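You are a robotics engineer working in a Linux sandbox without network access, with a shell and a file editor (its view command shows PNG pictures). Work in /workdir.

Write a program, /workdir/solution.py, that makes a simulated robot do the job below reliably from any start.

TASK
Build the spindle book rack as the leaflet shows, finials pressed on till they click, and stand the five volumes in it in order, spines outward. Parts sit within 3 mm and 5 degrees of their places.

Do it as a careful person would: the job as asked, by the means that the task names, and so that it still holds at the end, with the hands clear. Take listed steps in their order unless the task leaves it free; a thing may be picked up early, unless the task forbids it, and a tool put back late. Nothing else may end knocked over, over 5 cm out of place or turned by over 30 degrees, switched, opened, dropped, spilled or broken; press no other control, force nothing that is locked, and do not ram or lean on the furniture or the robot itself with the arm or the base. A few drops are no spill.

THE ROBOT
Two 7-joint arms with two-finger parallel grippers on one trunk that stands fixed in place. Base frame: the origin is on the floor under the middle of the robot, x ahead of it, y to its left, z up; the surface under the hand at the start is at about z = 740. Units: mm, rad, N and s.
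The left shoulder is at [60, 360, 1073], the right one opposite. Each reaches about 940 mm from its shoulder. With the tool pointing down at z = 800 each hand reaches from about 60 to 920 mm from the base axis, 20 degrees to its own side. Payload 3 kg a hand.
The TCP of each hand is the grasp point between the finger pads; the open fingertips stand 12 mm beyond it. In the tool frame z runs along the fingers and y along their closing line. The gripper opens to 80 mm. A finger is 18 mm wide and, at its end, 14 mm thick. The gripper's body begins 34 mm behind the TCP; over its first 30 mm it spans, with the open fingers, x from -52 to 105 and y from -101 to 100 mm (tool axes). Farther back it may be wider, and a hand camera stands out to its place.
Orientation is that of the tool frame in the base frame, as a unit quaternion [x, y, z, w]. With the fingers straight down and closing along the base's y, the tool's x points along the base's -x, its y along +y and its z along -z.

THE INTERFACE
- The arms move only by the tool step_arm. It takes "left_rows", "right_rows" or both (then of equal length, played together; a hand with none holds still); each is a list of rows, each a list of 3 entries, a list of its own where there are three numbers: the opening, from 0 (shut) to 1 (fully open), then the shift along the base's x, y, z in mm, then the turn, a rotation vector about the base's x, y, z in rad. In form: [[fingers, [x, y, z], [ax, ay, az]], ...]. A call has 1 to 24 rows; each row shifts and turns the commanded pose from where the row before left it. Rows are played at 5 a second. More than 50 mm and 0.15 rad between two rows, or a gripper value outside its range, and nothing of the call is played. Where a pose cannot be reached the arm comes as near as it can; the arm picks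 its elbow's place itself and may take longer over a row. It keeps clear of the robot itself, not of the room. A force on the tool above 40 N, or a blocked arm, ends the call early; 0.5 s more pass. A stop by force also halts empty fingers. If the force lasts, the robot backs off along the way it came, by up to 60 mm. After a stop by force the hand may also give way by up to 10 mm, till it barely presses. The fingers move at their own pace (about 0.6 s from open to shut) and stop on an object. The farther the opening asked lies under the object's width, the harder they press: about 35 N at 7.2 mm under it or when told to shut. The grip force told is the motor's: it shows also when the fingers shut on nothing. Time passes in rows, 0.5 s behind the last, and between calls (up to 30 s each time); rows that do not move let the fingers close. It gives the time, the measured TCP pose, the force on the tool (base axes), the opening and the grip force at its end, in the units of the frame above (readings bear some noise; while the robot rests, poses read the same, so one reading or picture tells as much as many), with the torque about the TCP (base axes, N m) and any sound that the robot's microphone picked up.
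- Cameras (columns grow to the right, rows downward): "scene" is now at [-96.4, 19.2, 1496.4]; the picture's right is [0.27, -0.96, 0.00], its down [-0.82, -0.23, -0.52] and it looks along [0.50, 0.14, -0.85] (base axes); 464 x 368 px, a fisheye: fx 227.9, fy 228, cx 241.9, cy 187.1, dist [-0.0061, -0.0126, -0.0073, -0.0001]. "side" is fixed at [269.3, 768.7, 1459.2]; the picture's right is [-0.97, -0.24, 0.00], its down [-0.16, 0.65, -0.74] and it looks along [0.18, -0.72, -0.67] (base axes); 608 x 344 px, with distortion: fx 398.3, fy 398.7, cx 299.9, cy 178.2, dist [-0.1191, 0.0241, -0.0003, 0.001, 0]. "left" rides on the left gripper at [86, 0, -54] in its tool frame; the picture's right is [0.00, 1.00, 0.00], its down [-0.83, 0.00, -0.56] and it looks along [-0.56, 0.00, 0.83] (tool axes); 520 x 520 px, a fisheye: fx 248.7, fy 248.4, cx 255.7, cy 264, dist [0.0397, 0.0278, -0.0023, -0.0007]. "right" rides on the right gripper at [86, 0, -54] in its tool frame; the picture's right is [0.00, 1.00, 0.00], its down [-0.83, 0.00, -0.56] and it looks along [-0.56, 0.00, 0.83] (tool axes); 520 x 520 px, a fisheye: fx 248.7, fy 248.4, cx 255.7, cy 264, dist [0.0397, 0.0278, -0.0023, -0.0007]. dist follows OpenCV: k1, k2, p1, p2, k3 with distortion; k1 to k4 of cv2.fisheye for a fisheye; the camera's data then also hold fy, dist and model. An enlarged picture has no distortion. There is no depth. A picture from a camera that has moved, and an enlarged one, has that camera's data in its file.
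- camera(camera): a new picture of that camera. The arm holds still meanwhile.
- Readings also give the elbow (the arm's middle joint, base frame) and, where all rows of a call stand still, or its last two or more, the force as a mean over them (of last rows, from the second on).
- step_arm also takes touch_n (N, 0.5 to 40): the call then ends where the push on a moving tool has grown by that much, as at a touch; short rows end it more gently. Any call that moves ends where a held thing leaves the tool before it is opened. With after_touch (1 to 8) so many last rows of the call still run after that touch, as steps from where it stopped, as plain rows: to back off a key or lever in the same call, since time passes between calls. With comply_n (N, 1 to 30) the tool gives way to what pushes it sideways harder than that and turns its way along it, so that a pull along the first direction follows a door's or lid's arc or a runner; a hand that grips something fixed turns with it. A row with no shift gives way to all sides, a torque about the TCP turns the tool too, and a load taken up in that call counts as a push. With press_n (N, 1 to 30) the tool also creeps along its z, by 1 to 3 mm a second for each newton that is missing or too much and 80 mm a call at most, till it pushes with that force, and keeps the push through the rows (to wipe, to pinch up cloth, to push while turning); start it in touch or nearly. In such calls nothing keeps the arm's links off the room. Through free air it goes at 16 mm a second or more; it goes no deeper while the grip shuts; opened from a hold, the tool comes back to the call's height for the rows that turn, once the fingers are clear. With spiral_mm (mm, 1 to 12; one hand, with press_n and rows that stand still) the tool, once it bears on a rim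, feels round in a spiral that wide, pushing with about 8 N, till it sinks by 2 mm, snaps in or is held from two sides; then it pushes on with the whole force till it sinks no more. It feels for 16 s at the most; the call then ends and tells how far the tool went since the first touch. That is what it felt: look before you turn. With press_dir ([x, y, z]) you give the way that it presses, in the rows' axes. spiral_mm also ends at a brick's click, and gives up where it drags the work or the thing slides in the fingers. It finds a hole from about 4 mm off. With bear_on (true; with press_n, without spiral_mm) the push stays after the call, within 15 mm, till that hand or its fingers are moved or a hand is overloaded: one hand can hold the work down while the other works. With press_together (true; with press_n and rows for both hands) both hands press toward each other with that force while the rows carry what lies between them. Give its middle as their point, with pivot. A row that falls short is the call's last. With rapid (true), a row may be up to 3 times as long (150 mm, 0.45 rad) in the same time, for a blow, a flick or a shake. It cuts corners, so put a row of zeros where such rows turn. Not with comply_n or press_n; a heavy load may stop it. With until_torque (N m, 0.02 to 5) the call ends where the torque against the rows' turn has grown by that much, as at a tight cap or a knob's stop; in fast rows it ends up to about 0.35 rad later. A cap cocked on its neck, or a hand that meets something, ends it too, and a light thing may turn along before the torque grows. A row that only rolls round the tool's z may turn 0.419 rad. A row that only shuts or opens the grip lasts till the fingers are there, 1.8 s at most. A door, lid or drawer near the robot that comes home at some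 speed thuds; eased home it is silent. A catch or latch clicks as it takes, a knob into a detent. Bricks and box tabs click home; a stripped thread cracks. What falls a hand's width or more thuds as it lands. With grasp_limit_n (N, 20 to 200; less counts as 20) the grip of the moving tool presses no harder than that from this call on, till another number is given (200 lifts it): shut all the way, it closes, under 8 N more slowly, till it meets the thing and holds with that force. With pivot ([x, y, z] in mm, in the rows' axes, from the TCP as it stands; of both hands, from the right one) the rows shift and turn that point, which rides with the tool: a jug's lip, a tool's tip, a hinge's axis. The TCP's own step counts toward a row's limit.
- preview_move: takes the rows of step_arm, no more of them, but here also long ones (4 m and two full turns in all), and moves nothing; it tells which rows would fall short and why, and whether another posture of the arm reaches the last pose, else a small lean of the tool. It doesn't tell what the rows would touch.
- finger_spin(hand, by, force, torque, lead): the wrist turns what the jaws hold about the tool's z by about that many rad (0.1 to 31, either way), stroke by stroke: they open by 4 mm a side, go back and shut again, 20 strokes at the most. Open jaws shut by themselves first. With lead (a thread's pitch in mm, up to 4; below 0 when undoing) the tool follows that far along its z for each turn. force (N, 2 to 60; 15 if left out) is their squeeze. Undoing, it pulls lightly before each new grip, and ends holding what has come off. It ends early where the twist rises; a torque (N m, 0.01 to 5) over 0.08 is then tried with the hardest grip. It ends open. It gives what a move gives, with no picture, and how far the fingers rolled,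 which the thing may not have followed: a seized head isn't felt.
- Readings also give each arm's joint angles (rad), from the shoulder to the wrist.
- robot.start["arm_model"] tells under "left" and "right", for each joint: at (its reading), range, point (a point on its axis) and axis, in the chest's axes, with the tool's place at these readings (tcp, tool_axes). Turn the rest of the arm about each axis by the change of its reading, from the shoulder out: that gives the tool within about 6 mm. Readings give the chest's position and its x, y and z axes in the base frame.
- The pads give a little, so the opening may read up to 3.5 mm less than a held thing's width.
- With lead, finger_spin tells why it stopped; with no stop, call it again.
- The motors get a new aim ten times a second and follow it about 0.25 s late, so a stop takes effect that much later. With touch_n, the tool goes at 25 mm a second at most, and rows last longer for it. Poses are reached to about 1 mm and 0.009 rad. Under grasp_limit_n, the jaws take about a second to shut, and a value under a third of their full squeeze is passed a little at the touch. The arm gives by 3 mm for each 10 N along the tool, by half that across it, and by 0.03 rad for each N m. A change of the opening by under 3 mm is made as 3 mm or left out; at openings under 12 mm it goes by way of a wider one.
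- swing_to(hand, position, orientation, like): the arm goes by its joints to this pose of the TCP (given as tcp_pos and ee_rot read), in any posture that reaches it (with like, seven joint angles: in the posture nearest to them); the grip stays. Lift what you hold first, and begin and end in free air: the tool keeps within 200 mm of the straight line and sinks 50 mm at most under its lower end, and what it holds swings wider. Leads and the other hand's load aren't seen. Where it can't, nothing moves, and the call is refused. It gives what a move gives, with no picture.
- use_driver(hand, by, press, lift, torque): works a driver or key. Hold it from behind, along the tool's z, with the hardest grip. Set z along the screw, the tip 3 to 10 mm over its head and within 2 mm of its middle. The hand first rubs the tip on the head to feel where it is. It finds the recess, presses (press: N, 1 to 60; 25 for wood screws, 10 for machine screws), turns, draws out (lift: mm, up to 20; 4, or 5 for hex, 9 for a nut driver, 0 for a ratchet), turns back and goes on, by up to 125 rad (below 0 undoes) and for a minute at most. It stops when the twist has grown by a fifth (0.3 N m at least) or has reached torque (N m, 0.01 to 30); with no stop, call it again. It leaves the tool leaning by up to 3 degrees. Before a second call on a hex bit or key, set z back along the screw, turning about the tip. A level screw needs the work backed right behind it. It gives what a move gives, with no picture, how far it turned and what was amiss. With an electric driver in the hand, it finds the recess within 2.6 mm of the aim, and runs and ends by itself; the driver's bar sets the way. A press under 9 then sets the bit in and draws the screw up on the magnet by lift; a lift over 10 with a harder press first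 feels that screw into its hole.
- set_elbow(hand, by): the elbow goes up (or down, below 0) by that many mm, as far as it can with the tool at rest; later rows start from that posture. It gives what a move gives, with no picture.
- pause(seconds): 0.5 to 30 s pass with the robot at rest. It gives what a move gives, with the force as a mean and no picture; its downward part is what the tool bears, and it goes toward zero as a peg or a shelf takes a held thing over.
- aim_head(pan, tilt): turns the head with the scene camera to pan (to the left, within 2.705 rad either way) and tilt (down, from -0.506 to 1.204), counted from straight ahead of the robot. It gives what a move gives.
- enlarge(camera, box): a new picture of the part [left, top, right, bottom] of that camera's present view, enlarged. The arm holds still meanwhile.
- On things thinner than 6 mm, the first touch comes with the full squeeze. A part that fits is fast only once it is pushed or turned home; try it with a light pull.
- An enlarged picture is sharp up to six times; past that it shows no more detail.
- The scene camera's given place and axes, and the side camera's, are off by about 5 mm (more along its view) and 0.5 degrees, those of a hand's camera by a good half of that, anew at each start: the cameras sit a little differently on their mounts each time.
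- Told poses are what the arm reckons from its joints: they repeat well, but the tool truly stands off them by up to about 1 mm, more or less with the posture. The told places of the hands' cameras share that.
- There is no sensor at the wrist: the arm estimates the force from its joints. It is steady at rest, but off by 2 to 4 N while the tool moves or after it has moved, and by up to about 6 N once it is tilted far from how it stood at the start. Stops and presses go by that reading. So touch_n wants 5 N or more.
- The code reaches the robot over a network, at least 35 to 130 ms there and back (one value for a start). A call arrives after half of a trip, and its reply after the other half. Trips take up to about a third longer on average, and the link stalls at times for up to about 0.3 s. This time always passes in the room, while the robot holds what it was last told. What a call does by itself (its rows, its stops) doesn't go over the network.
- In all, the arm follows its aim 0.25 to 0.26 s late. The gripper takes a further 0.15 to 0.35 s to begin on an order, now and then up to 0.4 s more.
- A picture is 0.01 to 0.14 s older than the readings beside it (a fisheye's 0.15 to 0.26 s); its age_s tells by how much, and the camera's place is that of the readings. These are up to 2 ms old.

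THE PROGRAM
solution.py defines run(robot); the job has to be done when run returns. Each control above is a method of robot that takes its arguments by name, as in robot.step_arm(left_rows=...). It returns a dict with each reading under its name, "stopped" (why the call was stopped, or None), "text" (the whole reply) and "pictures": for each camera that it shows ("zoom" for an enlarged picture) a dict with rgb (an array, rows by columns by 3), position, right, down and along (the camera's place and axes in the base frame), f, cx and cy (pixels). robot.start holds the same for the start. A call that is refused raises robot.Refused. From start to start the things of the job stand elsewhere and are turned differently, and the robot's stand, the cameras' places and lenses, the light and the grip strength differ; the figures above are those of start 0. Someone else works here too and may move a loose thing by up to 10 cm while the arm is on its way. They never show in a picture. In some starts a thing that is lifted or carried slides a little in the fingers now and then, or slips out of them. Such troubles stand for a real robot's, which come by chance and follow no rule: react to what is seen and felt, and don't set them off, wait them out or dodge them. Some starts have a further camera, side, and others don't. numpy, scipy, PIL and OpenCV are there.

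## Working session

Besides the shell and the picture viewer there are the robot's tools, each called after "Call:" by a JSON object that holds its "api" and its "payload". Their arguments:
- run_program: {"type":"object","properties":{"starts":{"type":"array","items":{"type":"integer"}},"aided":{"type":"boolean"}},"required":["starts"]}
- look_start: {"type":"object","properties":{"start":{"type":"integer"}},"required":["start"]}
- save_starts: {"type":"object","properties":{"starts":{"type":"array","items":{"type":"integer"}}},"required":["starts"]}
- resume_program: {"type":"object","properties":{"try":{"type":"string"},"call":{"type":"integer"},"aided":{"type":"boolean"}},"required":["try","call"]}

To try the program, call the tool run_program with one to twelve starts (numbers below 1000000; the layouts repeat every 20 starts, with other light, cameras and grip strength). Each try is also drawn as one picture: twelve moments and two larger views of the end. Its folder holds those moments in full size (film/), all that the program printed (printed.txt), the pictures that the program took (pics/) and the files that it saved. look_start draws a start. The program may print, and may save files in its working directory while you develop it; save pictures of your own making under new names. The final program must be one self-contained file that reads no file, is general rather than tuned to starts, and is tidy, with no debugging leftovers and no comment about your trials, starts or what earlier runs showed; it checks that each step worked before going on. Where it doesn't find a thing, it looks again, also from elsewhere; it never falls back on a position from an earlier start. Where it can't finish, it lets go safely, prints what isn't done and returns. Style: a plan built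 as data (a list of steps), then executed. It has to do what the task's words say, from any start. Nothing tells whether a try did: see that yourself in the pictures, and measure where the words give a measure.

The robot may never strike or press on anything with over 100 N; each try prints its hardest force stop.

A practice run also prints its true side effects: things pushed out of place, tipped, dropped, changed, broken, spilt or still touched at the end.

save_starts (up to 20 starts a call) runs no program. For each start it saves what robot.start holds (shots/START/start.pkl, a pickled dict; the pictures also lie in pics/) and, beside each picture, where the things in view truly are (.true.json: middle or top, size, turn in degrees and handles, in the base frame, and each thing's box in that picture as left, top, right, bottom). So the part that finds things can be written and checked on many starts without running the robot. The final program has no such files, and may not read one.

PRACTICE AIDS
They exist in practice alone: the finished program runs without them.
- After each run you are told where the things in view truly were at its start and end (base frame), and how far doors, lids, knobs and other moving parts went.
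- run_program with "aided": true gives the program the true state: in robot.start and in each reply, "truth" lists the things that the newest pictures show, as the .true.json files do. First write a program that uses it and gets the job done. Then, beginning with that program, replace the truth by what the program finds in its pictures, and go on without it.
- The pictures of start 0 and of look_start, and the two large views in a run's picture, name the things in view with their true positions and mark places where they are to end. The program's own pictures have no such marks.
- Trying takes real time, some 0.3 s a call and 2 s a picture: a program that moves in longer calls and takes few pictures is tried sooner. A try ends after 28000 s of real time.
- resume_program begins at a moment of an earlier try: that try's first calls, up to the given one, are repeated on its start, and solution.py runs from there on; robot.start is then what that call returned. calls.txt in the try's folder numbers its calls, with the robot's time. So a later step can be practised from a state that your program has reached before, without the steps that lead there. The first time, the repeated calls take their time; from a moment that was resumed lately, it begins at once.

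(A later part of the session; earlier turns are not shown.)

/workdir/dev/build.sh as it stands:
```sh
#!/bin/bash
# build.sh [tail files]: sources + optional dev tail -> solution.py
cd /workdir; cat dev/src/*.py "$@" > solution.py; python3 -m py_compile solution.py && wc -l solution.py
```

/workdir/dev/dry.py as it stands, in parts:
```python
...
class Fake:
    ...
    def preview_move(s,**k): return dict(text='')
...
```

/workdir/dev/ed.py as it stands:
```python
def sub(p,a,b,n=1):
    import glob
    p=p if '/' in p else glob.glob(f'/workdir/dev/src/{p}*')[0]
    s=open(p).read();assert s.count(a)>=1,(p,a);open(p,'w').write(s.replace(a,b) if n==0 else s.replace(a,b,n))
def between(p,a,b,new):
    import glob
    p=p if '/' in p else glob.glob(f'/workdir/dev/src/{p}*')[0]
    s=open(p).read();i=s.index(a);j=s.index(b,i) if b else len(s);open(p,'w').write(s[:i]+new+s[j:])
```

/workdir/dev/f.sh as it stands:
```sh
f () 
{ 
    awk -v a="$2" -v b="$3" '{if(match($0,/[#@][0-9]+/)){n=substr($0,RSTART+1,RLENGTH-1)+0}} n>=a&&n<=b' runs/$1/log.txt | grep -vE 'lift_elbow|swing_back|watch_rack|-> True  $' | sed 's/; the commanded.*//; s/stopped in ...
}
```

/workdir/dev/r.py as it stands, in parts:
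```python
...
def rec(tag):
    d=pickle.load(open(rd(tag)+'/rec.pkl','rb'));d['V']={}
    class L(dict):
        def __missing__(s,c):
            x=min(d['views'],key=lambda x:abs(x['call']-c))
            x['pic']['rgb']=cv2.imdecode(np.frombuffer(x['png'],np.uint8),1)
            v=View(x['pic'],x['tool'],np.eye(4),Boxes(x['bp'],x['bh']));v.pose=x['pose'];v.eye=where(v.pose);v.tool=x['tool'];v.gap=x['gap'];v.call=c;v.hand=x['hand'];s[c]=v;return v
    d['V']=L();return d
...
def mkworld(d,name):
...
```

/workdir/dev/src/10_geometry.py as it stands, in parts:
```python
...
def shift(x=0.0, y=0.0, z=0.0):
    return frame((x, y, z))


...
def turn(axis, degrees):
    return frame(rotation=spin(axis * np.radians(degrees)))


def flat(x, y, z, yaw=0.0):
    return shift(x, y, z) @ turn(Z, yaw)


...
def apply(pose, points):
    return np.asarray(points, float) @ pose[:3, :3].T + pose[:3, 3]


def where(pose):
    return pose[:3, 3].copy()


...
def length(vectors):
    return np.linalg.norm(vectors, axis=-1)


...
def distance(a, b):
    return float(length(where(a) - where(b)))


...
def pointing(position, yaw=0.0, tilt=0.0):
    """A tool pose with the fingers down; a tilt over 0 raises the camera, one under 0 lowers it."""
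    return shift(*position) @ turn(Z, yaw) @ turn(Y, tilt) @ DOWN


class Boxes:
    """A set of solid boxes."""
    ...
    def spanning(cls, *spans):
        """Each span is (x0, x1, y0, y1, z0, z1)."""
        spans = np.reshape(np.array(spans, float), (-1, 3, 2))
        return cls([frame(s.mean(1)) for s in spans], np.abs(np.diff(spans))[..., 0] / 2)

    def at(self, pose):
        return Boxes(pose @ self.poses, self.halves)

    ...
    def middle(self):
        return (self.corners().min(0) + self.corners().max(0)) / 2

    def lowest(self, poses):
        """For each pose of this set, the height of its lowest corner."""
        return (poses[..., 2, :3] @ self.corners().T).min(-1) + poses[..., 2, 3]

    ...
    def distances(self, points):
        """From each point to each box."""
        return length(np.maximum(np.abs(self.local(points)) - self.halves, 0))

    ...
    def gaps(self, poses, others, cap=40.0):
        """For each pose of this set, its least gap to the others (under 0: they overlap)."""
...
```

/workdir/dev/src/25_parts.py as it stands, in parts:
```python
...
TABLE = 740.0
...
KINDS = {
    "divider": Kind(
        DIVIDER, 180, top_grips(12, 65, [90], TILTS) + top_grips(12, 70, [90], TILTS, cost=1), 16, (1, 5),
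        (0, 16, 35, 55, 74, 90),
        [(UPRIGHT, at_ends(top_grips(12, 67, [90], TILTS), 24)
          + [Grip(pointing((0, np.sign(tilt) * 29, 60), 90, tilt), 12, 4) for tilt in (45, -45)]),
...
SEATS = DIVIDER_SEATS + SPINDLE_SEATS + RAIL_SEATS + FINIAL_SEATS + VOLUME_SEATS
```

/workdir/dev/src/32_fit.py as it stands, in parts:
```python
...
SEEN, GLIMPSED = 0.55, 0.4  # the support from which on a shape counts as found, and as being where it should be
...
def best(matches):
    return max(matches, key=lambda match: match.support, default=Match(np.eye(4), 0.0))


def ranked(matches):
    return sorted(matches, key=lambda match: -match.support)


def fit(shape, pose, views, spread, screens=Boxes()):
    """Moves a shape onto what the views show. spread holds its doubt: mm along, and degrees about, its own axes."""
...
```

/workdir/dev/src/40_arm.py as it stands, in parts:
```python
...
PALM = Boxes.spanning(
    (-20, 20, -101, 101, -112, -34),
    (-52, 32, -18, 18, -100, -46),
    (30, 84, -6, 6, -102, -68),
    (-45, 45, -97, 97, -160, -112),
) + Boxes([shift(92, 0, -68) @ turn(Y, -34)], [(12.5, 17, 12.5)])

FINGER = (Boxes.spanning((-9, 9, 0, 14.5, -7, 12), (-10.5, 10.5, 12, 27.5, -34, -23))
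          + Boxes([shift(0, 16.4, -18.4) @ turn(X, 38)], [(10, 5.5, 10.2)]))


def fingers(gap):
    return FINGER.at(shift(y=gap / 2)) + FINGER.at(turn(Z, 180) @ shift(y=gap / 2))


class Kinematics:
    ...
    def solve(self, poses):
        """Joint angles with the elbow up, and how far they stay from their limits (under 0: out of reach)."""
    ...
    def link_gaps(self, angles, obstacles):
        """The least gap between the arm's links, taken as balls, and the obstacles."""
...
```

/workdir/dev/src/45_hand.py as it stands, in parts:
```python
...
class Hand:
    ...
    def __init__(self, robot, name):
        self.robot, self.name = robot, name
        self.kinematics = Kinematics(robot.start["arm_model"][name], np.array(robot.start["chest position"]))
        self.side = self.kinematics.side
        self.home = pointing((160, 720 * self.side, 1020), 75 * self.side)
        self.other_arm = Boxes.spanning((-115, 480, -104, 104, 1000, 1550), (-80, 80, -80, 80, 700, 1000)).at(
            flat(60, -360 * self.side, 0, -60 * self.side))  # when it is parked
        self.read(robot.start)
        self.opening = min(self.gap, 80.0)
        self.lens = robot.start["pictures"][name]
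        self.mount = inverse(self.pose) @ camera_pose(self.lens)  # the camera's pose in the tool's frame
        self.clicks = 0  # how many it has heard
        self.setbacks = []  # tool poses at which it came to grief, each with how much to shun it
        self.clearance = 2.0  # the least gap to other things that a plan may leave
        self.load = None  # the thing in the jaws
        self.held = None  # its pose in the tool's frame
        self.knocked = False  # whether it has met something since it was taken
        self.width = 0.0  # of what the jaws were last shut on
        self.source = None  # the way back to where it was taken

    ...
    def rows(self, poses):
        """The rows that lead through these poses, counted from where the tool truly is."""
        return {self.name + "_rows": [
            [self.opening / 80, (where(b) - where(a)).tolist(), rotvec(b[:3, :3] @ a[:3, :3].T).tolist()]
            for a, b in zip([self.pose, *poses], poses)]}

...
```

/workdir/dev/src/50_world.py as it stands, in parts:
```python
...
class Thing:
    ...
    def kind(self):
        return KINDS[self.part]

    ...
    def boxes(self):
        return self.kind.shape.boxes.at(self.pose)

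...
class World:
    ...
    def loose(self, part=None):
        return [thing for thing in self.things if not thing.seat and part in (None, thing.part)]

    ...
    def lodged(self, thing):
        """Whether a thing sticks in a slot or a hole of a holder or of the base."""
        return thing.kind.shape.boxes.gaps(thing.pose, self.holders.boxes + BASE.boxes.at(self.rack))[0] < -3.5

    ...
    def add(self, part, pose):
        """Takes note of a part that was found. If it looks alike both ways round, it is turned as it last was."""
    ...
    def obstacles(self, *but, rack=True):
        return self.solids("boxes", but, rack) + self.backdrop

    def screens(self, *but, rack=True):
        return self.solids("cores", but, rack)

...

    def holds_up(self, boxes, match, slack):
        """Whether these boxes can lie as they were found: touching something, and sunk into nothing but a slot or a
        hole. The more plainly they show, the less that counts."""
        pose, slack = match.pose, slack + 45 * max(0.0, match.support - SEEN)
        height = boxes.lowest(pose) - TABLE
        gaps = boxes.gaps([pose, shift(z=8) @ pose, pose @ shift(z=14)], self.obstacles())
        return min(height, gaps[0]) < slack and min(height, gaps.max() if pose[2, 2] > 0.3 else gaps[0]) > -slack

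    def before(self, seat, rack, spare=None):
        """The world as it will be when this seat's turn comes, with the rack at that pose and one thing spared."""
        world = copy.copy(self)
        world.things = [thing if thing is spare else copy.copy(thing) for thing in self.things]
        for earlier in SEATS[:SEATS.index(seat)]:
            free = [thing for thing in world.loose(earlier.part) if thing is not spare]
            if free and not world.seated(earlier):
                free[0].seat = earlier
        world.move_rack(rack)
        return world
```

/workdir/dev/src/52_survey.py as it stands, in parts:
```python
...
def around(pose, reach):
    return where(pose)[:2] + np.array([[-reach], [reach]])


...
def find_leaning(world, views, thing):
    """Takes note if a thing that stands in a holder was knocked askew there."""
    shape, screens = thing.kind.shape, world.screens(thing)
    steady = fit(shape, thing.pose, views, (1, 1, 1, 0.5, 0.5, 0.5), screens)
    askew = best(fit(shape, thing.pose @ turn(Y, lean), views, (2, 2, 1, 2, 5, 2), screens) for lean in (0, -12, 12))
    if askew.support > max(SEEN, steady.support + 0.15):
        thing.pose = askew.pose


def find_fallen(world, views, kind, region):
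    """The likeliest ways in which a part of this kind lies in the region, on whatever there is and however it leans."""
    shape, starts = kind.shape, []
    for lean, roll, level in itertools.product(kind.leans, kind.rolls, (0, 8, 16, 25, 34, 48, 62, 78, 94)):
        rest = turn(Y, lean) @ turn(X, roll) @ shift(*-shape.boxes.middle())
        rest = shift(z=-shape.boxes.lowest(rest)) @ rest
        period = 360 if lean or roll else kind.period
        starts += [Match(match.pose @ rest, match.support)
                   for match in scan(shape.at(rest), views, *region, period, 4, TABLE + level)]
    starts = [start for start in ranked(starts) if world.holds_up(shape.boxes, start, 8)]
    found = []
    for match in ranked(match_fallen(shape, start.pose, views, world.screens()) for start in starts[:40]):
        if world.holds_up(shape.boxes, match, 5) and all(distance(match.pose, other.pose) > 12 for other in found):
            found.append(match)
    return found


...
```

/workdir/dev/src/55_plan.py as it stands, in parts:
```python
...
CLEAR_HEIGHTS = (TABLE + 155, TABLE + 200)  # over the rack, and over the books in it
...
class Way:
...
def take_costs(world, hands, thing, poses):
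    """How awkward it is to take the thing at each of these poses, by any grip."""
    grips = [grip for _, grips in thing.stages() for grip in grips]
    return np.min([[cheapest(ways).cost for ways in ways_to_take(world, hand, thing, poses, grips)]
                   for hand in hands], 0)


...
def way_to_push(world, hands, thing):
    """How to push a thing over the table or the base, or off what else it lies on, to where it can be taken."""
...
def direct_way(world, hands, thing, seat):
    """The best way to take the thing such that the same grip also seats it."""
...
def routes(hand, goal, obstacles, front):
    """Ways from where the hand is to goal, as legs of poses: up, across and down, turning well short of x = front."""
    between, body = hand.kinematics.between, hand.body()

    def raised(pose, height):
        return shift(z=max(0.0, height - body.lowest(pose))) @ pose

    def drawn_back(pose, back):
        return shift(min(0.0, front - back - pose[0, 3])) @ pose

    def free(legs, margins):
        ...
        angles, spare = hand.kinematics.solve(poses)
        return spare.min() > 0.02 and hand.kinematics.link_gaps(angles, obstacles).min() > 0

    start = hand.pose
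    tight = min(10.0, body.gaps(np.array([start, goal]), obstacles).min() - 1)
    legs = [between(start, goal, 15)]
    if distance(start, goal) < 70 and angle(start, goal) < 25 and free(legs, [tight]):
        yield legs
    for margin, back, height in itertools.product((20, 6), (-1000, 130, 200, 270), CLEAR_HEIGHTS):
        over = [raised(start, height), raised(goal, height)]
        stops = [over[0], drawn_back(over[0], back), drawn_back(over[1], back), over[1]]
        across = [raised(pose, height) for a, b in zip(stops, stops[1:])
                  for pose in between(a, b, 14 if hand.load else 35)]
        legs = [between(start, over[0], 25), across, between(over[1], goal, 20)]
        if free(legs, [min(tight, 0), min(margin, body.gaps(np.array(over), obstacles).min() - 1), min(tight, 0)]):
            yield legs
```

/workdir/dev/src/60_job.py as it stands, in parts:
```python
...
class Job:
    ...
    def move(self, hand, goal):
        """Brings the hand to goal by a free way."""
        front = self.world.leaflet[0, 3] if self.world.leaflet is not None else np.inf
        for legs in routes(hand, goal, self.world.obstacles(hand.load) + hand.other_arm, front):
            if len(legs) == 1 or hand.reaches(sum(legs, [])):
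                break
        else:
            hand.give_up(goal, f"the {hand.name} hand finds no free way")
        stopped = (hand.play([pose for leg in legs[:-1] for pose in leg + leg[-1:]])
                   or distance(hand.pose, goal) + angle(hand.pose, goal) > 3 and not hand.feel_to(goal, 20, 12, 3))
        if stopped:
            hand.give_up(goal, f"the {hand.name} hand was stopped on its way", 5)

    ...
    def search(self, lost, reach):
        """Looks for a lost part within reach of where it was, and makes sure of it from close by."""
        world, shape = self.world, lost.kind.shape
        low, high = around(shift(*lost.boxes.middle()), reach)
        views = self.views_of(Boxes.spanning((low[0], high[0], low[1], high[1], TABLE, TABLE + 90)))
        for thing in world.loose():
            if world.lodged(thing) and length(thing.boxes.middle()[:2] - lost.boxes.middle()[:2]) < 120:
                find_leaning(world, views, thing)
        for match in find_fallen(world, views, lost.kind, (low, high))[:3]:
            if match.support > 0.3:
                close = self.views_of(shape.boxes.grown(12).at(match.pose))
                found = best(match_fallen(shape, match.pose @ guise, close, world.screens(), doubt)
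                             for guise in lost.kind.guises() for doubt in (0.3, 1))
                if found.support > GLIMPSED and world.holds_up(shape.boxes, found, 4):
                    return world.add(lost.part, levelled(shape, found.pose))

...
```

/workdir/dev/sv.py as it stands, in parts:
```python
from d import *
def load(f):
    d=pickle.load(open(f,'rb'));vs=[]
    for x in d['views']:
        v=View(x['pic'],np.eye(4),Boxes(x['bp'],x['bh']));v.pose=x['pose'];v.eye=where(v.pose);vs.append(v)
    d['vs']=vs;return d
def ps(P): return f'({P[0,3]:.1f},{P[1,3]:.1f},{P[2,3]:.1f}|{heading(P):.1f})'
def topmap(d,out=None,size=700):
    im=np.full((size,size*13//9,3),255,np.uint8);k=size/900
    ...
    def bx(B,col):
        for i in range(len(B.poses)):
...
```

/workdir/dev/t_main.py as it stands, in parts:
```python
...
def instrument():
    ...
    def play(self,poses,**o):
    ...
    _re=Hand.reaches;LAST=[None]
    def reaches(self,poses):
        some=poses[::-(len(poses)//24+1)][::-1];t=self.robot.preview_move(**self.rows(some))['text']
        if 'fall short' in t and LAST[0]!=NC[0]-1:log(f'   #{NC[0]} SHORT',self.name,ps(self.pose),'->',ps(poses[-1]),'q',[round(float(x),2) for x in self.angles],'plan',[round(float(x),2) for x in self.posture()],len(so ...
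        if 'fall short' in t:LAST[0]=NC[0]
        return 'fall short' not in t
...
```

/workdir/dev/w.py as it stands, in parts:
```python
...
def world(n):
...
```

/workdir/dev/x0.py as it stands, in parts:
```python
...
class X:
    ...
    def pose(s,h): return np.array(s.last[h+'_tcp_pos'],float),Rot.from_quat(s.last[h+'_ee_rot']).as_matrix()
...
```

View /workdir/tmp/o.png

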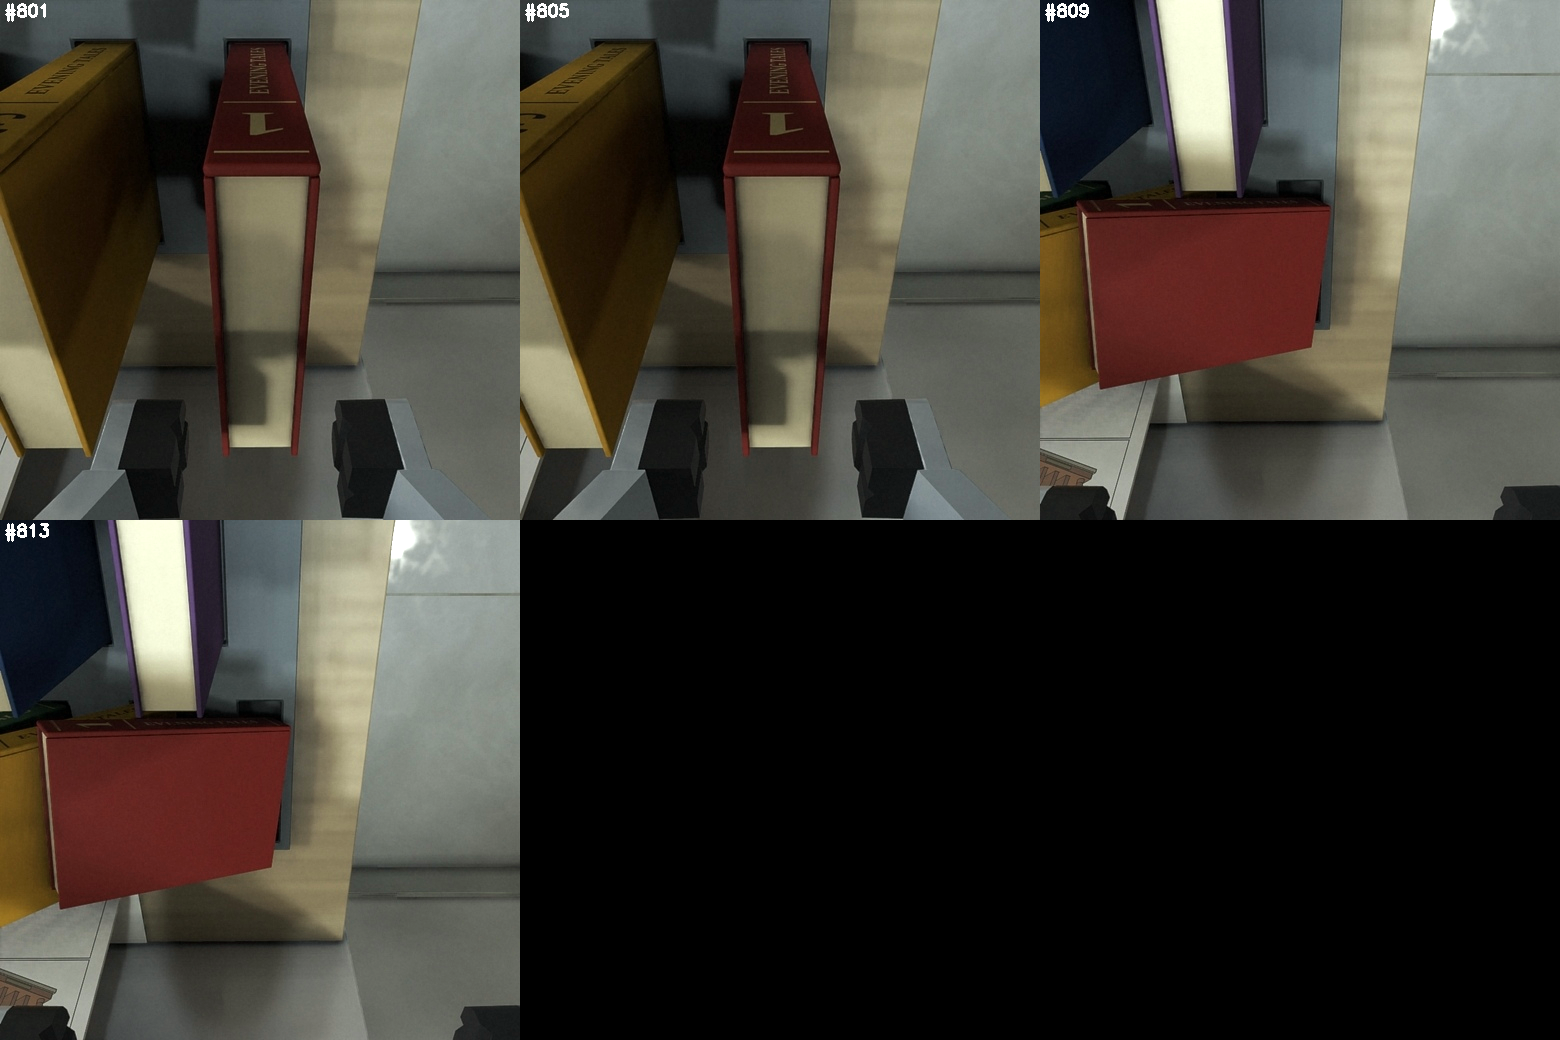

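```bash
cd /workdir && for d in runs/0[3-6]*; do [ -f $d/log.txt ] || continue; grep -q "LOOSEN\|stress\|DROP\|def drop" $d/solution.py && continue; grep -q "^RESUME" $d/solution.py && continue; echo -n "$(basename $d | sed 's/_start/:/') "; awk '/ grasp /{match($0,/grasp [a-z ]+/);p=substr($0,RSTART+6,RLENGTH-6)} /STOP.*held thing left/{match($0,/row [0-9]+/); printf "[%s %s] ",p,substr($0,RSTART,RLENGTH)}' $d/log.txt; echo; done > tmp/drops.txt; wc -l tmp/drops.txt; grep '\[' tmp/drops.txt | cut -c1-150; cat dev/t_drop.py dev/t_stress.py | cut -c1-220
```

```text
68 tmp/drops.txt
037:100 [divider row 16] 
039:108 [long rail row 4] 
040:112 [long rail row 7] [long rail row 6] 
040:116 [finial row 16] 
040:118 [blue volume row 5] [blue volume row 5] [green volume row 5] [green volume row 5] 
041:136 [finial row 4] 
044:200 [divider row 9] 
044:204 [spindle row 5] [long rail row 7] 
044:206 [red volume row 7] 
044:216 [finial row 4] [finial row 15] [finial row 5] 
046:200 [divider row 10] [divider row 4] [divider row 5] 
046:208 [divider row 4] [divider row 2] [divider row 2] [divider row 3] [divider row 4] 
046:216 [red volume row 6] 
046:240 [long rail row 23] 
046:242 [finial row 4] 
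046:247 [long rail row 5] [finial row 22] [red volume row 9] 
049:200 [divider row 4] [divider row 3] 
049:211 [divider row 6] [long rail row 6] [finial row 19] 
049:242 [finial row 20] [finial row 24] [purple volume row 10] 
049:247 [long rail row 6] [divider row 18] [finial row 15] 
049:257 [divider row 5] [finial row 6] 
049:259 [finial row 5] [yellow volume row 3] [green volume row 3] 
# dev: lets parts go on their way, to see how they land
DROP={}
def dropper(job):
    _play=Hand.play
    def play(h,poses,**o):
        if h.load and DROP.get('at') is not None and len(poses)>8 and not o and sys._getframe(1).f_code.co_name=='move':
            k=max(3,int(DROP.pop('at')*len(poses)));k0=max(0,k-20)
            if k0:_play(h,poses[:k0])
            rows=h.rows(poses[k0:k+2]);R=rows[h.name+'_rows']
            for r in R[max(0,k-k0-2):]:r[0]=min(1,(h.width+5)/80)
            P=h.load.kind.shape.boxes.at(poses[k-1]@h.held).middle();h.read(h.robot.step_arm(**rows));h.opening=0;h.play([h.pose]);h.robot.pause(seconds=1.5)
            T=h.robot.camera(camera='scene').get('truth') or [];ts=[t for t in T if t['name']==h.load.part]
            t=min(ts,key=lambda t:length(np.subtract(t['centre'],P)[:2])) if ts else None
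            log('DROPPED',h.load.part,'row',k,'of',len(poses),'over',P.round(),'' if t is None else f"NEAR {t['centre']} t{t['tilt']} {t['foot_top_z']}");return 'dropped'
        return _play(h,poses,**o)
    Hand.play=play
ODDS={'divider':.25,'spindle':.2,'long rail':.5,'short rail':.35,'finial':.08,'volume':.15}
def run(robot):
    job=begin(robot);dropper(job);rng=np.random.default_rng(int(abs(robot.start['pictures']['scene']['rgb'][::40,::40].sum())))
    steps=[('survey',Job.survey),('room',Job.make_room)]+[(s.name,Job.build_up_to,s) for s in SEATS]+[('withdraw',Job.withdraw)]
    try:
        for name,*f in steps:
            if name==globals().get('UNTIL'):break
            if globals().get('FROM') and name!=FROM and not STATES: continue
            DROP.clear()
            if len(f)>1 and rng.random()<ODDS.get(f[1].part,ODDS['volume']):DROP['at']=rng.random()
            mark(job,name);job.attempt(*f)
    except Exception: log(traceback.format_exc());print(name,traceback.format_exc().split('\n')[-2][-70:])
    finish(job);verdict(job)
```

```bash
cd /workdir && . dev/f.sh; f 062_start343 463 492 200 | grep -v "re_rack\|aim\|inspect" | head -30; dev/py - <<'E'
from r import *
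for run in ('062_start343','062_start346'):
    d=rec(run);W,H=mkworld(d,-1);print(run,[v['call'] for v in d['views']][-8:])
    for t in W.loose('divider'):print(ps(t.pose),t.pose[:3,2].round(2),t.boxes.middle().round(),W.lodged(t))
    print([ps(p) for p in W.places['divider']],ps(W.rack))
E
```

```text
 #463 bring right divider 3
  !! the right hand finds no free way
 !! the right hand finds no free way
#463 recover 4
#466 install divider 3
 #466 bring right divider 3
   load @472 s0.71 d[0.1,0.0,-0.5] r[-0.0,0.0,-0.0] T[-0.1,0.2,0.2] y1 t1
  -> Way[right c3.4 [543.0,54.0,829.0] yaw178 lean[-0.0,0.0] rel1]  
  load @477 s0.79 d[-0.2,-0.0,-0.0] r[0.0,-0.0,-0.0] T[-0.3,0.4,0.2] y1 t1
  load @480 s0.79 d[-0.0,-0.0,0.1] r[0.0,0.0,-0.0] T[-0.3,-0.2,0.3] y-0 t1
 #480 insert right Way[right c3.4 [543.0,54.0,829.0] yaw178 lean[-0.0,0.0] rel1]
  -> True F[1.4,-0.1,-0.4] gap11.3 
  -> (-0.5,-0.3,-0.0|-0.0)  
#486 install divider 4
 #486 detour divider(522.7,-152.0,751.1|-88.9) divider 4
  -> (NOWAY,NOWAY)  
 !! the divider cannot be got at
#486 recover 0
#488 install divider 4
 #488 detour divider(522.7,-152.0,751.1|-88.9) divider 4
  -> (NOWAY,NOWAY)  
 !! the divider cannot be got at
#488 recover 1
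#490 install divider 4
 #490 detour divider(522.7,-152.0,751.1|-88.9) divider 4
  -> (NOWAY,NOWAY)  
 !! the divider cannot be got at
#490 recover 2
#492 install divider 4
 #492 detour divider(522.7,-152.0,751.1|-88.9) divider 4
062_start343 [441, 445, 449, 459, 472, 477, 480, 486]
(522.7,-152.0,751.1|-88.9) [-0.   -0.74  0.68] [ 523. -180.  777.] True
['(521.5,-252.8,746.0|90.6)', '(521.1,-204.8,746.0|90.6)', '(520.6,-156.8,746.0|90.6)', '(520.1,-108.8,746.0|90.6)'] (551.1,72.4,739.3|-92.7)
062_start346 [261, 265, 269, 273, 278, 282, 286, 290]
(544.4,-200.7,746.0|86.0) [0. 0. 1.] [ 544. -201.  784.] True
(549.1,-153.0,746.0|86.3) [-0.03 -0.26  0.97] [ 548. -163.  783.] True
(548.5,-152.2,747.7|-93.7) [-0.02 -0.26  0.97] [ 548. -162.  784.] True
['(537.6,-296.5,746.0|86.0)', '(541.0,-248.6,746.0|86.0)', '(544.4,-200.7,746.0|86.0)', '(547.7,-152.9,746.0|86.0)'] (537.0,60.7,739.5|-91.1)
```

```bash
cd /workdir && dev/py - <<'E'
from r import *
d=rec('062_start340');W,H=mkworld(d,-1);h=H[0];K=h.kinematics
def g(P,q=None):
    a=K.solve(P)[0] if q is None else np.array([q]);return K.link_gaps(a,h.other_arm)[0].round(1),(PALM.gaps(P,h.other_arm,200))[0].round()
print('stuck',g(pointing((316.2,114.3,888),119.3,48)),g(pointing((316.2,114.3,888),119.3,48),[0.983, 0.597, 0.339, 1.775, -0.716, 1.553, -0.449]))
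for z in (756,796,850,910):print(z,g(pointing((275.4,118.4,z),121,42)),g(pointing((316.2,114.3,z),119.3,48)),g(pointing((319,114,z),115,48)))
E
grep -h -B1 -A0 "finds no free way" runs/06[12]_*/log.txt | grep -v "!!\|--" | cut -c1-150 | head -20
```

```text
stuck (np.float64(29.4), np.int64(73)) (np.float64(36.0), np.int64(73))
756 (np.float64(37.8), np.int64(68)) (np.float64(58.1), np.int64(87)) (np.float64(59.9), np.int64(89))
796 (np.float64(20.2), np.int64(68)) (np.float64(39.0), np.int64(87)) (np.float64(41.7), np.int64(89))
850 (np.float64(15.5), np.int64(66)) (np.float64(31.8), np.int64(87)) (np.float64(35.3), np.int64(89))
910 (np.float64(11.7), np.int64(33)) (np.float64(28.0), np.int64(63)) (np.float64(31.7), np.int64(65))
   #789 lift_elbow right (160.4,-720.2,1019.4|105.1) q [-0.6, -0.6, -0.7] -> [-0.9, -0.5, -0.4] plan [-1.3, -0.5, -0.0] 0.4
   #681 lift_elbow left (160.1,720.0,1019.7|-104.8) q [-0.5, -0.7, -0.8] -> [-0.9, -0.5, -0.4] plan [-1.3, -0.5, 0.0] 0.9
 #737 bring right back left finial
  #781 set_down Way[right c0.0 [317.0, 115.0, 757.0] yaw119 lean[0.0, 48.0] rel0.0]
  #799 set_down Way[right c0.0 [317.0, 115.0, 757.0] yaw119 lean[0.0, 48.0] rel0.0]
  #817 set_down Way[right c0.0 [317.0, 115.0, 757.0] yaw119 lean[0.0, 48.0] rel0.0]
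  #835 set_down Way[right c0.0 [317.0, 115.0, 757.0] yaw119 lean[0.0, 48.0] rel0.0]
  #853 set_down Way[right c0.0 [317.0, 115.0, 757.0] yaw119 lean[0.0, 48.0] rel0.0]
  #871 set_down Way[right c0.0 [317.0, 115.0, 757.0] yaw119 lean[0.0, 48.0] rel0.0]
  File "solution.py", line 1754, in move
    hand.give_up(goal, f"the {hand.name} hand finds no free way")
    raise Trouble(reason)
<run_path>.Trouble: the right hand finds no free way
 #463 bring right divider 3
   #666 lift_elbow right (159.7,-720.0,1019.8|105.0) q [-0.5, -0.6, -0.8] -> [-0.9, -0.5, -0.4] plan [-1.3, -0.5, 0.0] 0.2
 #631 grasp finial(438.7,-317.4,748.6|-18.0) Way[right c12.7 [419.0, -313.0, 755.0] yaw167 lean[0.0, 51.0] rel0.0]
 #634 grasp finial(318.2,-97.8,749.0|-157.0) Way[right c15.5 [300.0, -106.0, 756.0] yaw203 lean[-0.0, 42.0] rel0.0]
```

```bash
cd /workdir && dev/py - <<'E'
from ed import *
sub('45','''        self.other_arm = Boxes.spanning((-115, 480, -104, 104, 1000, 1550), (-80, 80, -80, 80, 700, 1000)).at(
            flat(60, -360 * self.side, 0, -60 * self.side))  # when it is parked
''','''        self.other_arm = PARKED_ARM.at(flat(60, -360 * self.side, 0, -60 * self.side))
''')
sub('40','''def fingers(gap):''','''PARKED_ARM = Boxes.spanning((-80, 80, -80, 80, 700, 1000), (-115, 115, -140, 140, 980, 1170),
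                            (-115, 480, -104, 104, 1000, 1550))  # with the room that the robot keeps round its shoulder


def fingers(gap):''')
sub('40','''

FINGER = (''','''
FINGER = (''')
sub('40','''[(10, 5.5, 10.2)]))


PARKED''','''[(10, 5.5, 10.2)]))

PARKED''')
between('45','    def reaches(','    def play(','''    def reaches(self, *legs):
        """Whether the robot itself expects to get through these legs of poses."""
        every = sum(map(len, legs)) // (25 - len(legs)) + 1
        some = [pose for leg in legs for pose in leg[::-every][::-1]]
        return "fall short" not in self.robot.preview_move(**self.rows(some))["text"]

''')
sub('60','hand.reaches(sum(legs, []))','hand.reaches(*legs)')
sub('55','''    """Ways from where the hand is to goal, as legs of poses: up, across and down, turning well short of x = front."""''',
'''    """Ways from where the hand is to goal, as legs of poses: up, across and down, turning well short of x = front.
    The last ones slant away from the other arm on their way up."""''')
sub('55','''    for margin, back, height in itertools.product((20, 6), (-1000, 130, 200, 270), CLEAR_HEIGHTS):
        over = [raised(start, height), raised(goal, height)]
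''','''    for away, margin, back, height in itertools.product((0, 50), (20, 6), (-1000, 130, 200, 270), CLEAR_HEIGHTS):
        over = [raised(shift(away, away * hand.side) @ start, height), raised(goal, height)]
''')
between('50','    def holds_up(','    def before(','''    def holds_up(self, boxes, match, slack):
        """Whether these boxes can lie as they were found: not in the table, touching something, and sunk into nothing
        but a slot or a hole. The more plainly they show, the less the last two count."""
        pose, height = match.pose, boxes.lowest(match.pose) - TABLE
        if height < -slack or self.screens().distances(apply(pose, boxes.middle())).min() == 0 and pose[2, 2] < 0.7:
            return False
        slack += 45 * max(0.0, match.support - SEEN)
        gaps = boxes.gaps([pose, shift(z=8) @ pose, pose @ shift(z=14)], self.obstacles())
        return min(height, gaps[0]) < slack and (gaps.max() if pose[2, 2] > 0.3 else gaps[0]) > -slack

    def knows(self, kind, pose):
        """Whether a thing of this kind is already known to lie about like that."""
        middle = kind.shape.boxes.middle()
        return any(thing.kind is kind and length(apply(thing.pose, middle) - apply(pose, middle)) < 17
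                   and thing.pose[:3, 2] @ pose[:3, 2] > 0.9 for thing in self.things)

''')
sub('52','''    starts = [start for start in ranked(starts) if world.holds_up(shape.boxes, start, 8)]
''','''    starts = [start for start in ranked(starts)
              if world.holds_up(shape.boxes, start, 8) and not world.knows(kind, start.pose)]
''')
sub('52','''        if world.holds_up(shape.boxes, match, 5) and all(distance(match.pose, other.pose) > 12 for other in found):
''','''        new = not world.knows(kind, match.pose) and all(distance(match.pose, other.pose) > 12 for other in found)
        if new and world.holds_up(shape.boxes, match, 5):
''')
sub('52','steady.support + 0.15','steady.support + 0.08')
sub('60','''                if found.support > GLIMPSED and world.holds_up(shape.boxes, found, 4):
''','''                new = not world.knows(lost.kind, found.pose)
                if new and found.support > GLIMPSED and world.holds_up(shape.boxes, found, 4):
''')
sub('/workdir/dev/t_main.py','''    def reaches(self,poses):
        some=poses[::-(len(poses)//24+1)][::-1];''','''    def reaches(self,*legs):
        every=sum(map(len,legs))//(25-len(legs))+1;some=poses=[p for l in legs for p in l[::-every][::-1]];''')
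E
dev/build.sh; cat > tmp/t1.py <<'E'
from r import *
import sys
def case(run,state,calls,lostpos,remove,reach=110,part='divider',seat=None):
    d=rec(run);W,H=mkworld(d,state);views=[d['V'][c] for c in calls]
    for p in remove:W.things.remove(min(W.loose(part),key=lambda t:length(where(t.pose)[:2]-p)))
    for t in W.loose():
        if W.lodged(t) and length(t.boxes.middle()[:2]-lostpos)<120:
            sh,sc=t.kind.shape,W.screens(t);s=fit(sh,t.pose,views,(1,1,1,.5,.5,.5),sc);a=best(fit(sh,t.pose@turn(Y,l),views,(2,2,1,2,5,2),sc) for l in(0,-12,12))
            print(' known',t.part,ps(t.pose),f'{s.support:.2f} {a.support:.2f} t{np.degrees(np.arccos(a.pose[2,2])):.0f}');find_leaning(W,views,t)
    F=find_fallen(W,views,KINDS[part],around(shift(*lostpos),reach))
    for m in F[:4]:print(' found',ps(m.pose),f's{m.support:.2f} t{np.degrees(np.arccos(m.pose[2,2])):.0f}')
    W.add(part,F[0].pose);return W,H
def ways(W,H,seat,part='divider'):
    for c in (2,.5,-1):
        for h in H:h.clearance=c
        for t in W.loose(part):print(c,ps(t.pose),'direct',round(direct_way(W,H,t,seat).cost,1),'take',take_costs(W,H,t,[t.pose]).round(1),'lodged',W.lodged(t),'push',round(way_to_push(W,H,t).cost,1) if not W.lodged(t) or t.pose[2,2]<.5 else '-')
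if __name__=='__main__':
    W,H=case('062_start346','divider 2',(261,265,269,273),(533.7,-54.7),[(541,-248)]);ways(W,H,SEATS[1])
    W,H=case('062_start343','divider 2',(278,283,287,291),(521,-156),[(521,-156)],150);ways(W,H,SEATS[1])
E
cp tmp/t1.py dev/t1.py; time dev/py dev/t1.py
```

```text
2378 solution.py
 known divider (547.7,-152.9,746.0|86.0) 0.35 0.78 t15
 found (539.3,-68.0,745.2|-93.0) s0.75 t75
 found (533.5,-140.8,761.6|71.9) s0.56 t87
 found (607.7,-14.5,766.8|179.3) s0.47 t69
 found (518.9,-8.2,766.3|-89.4) s0.34 t36
2 (544.4,-200.7,746.0|86.0) direct inf take [inf] lodged True push -
2 (549.3,-152.9,745.6|85.8) direct inf take [inf] lodged True push -
2 (539.3,-68.0,745.2|-93.0) direct inf take [inf] lodged False push inf
0.5 (544.4,-200.7,746.0|86.0) direct inf take [inf] lodged True push -
0.5 (549.3,-152.9,745.6|85.8) direct inf take [inf] lodged True push -
0.5 (539.3,-68.0,745.2|-93.0) direct inf take [inf] lodged False push inf
-1 (544.4,-200.7,746.0|86.0) direct inf take [inf] lodged True push -
-1 (549.3,-152.9,745.6|85.8) direct inf take [inf] lodged True push -
-1 (539.3,-68.0,745.2|-93.0) direct inf take [inf] lodged False push inf
 known divider (521.1,-204.8,746.0|90.6) 0.38 0.72 t18
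 known divider (520.1,-108.8,746.0|90.6) 0.79 0.79 t1
 known spindle (634.3,-193.2,748.0|90.5) 0.74 0.74 t1
 known spindle (633.9,-143.2,748.0|90.5) 0.75 0.75 t1
 found (522.6,-152.8,750.2|-89.5) s0.80 t46
 found (569.8,12.7,771.2|-91.0) s0.51 t71
 found (523.3,-172.1,761.8|-88.0) s0.51 t34
 found (527.3,-185.3,745.6|92.5) s0.46 t18
2 (521.7,-201.7,747.0|90.0) direct inf take [inf] lodged True push -
2 (520.1,-108.8,746.0|90.6) direct 4.6 take [1.4] lodged True push -
2 (522.6,-152.8,750.2|-89.5) direct inf take [inf] lodged True push -
0.5 (521.7,-201.7,747.0|90.0) direct inf take [inf] lodged True push -
0.5 (520.1,-108.8,746.0|90.6) direct 4.6 take [1.4] lodged True push -
0.5 (522.6,-152.8,750.2|-89.5) direct inf take [inf] lodged True push -
-1 (521.7,-201.7,747.0|90.0) direct 15.1 take [12.7] lodged True push -
-1 (520.1,-108.8,746.0|90.6) direct 4.6 take [1.4] lodged True push -
-1 (522.6,-152.8,750.2|-89.5) direct inf take [inf] lodged True push -
real	0m11.696s
user	0m11.505s
sys	0m0.176s
```

```bash
cd /workdir && wc -l dev/src/*.py && ls dev && cat dev/build.sh && cat dev/t1.py
```

```text
   163 dev/src/10_geometry.py
   139 dev/src/20_shapes.py
   230 dev/src/25_parts.py
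    56 dev/src/30_view.py
   122 dev/src/32_fit.py
    57 dev/src/34_scan.py
   108 dev/src/40_arm.py
   161 dev/src/45_hand.py
   135 dev/src/50_world.py
   205 dev/src/52_survey.py
   358 dev/src/55_plan.py
   621 dev/src/60_job.py
    23 dev/src/70_run.py
  2378 total
books.py
build.sh
d.py
dbg.py
dry.py
dry2.sh
ed.py
f.sh
f1.py
f2.py
f3.py
f4.py
fall.py
k.py
lg.sh
loads.py
m.py
py
r.py
rails.py
res.py
resume.py
slips.py
sm.sh
src
stats.py
sv.py
t1.py
t_collect.py
t_drop.py
t_go.py
t_main.py
t_stress.py
t_survey.py
t_tip.py
t_x.py
tb.py
u.py
w.py
x0.py
x1.py
#!/bin/bash
# build.sh [tail files]: sources + optional dev tail -> solution.py
cd /workdir; cat dev/src/*.py "$@" > solution.py; python3 -m py_compile solution.py && wc -l solution.py
from r import *
import sys
def case(run,state,calls,lostpos,remove,reach=110,part='divider',seat=None):
    d=rec(run);W,H=mkworld(d,state);views=[d['V'][c] for c in calls]
    for p in remove:W.things.remove(min(W.loose(part),key=lambda t:length(where(t.pose)[:2]-p)))
    for t in W.loose():
        if W.lodged(t) and length(t.boxes.middle()[:2]-lostpos)<120:
            sh,sc=t.kind.shape,W.screens(t);s=fit(sh,t.pose,views,(1,1,1,.5,.5,.5),sc);a=best(fit(sh,t.pose@turn(Y,l),views,(2,2,1,2,5,2),sc) for l in(0,-12,12))
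            print(' known',t.part,ps(t.pose),f'{s.support:.2f} {a.support:.2f} t{np.degrees(np.arccos(a.pose[2,2])):.0f}');find_leaning(W,views,t)
    F=find_fallen(W,views,KINDS[part],around(shift(*lostpos),reach))
    for m in F[:4]:print(' found',ps(m.pose),f's{m.support:.2f} t{np.degrees(np.arccos(m.pose[2,2])):.0f}')
    W.add(part,F[0].pose);return W,H
def ways(W,H,seat,part='divider'):
    for c in (2,.5,-1):
        for h in H:h.clearance=c
        for t in W.loose(part):print(c,ps(t.pose),'direct',round(direct_way(W,H,t,seat).cost,1),'take',take_costs(W,H,t,[t.pose]).round(1),'lodged',W.lodged(t),'push',round(way_to_push(W,H,t).cost,1) if not W.lodged(t) or t.pose[2,2]<.5 else '-')
if __name__=='__main__':
    W,H=case('062_start346','divider 2',(261,265,269,273),(533.7,-54.7),[(541,-248)]);ways(W,H,SEATS[1])
    W,H=case('062_start343','divider 2',(278,283,287,291),(521,-156),[(521,-156)],150);ways(W,H,SEATS[1])
```

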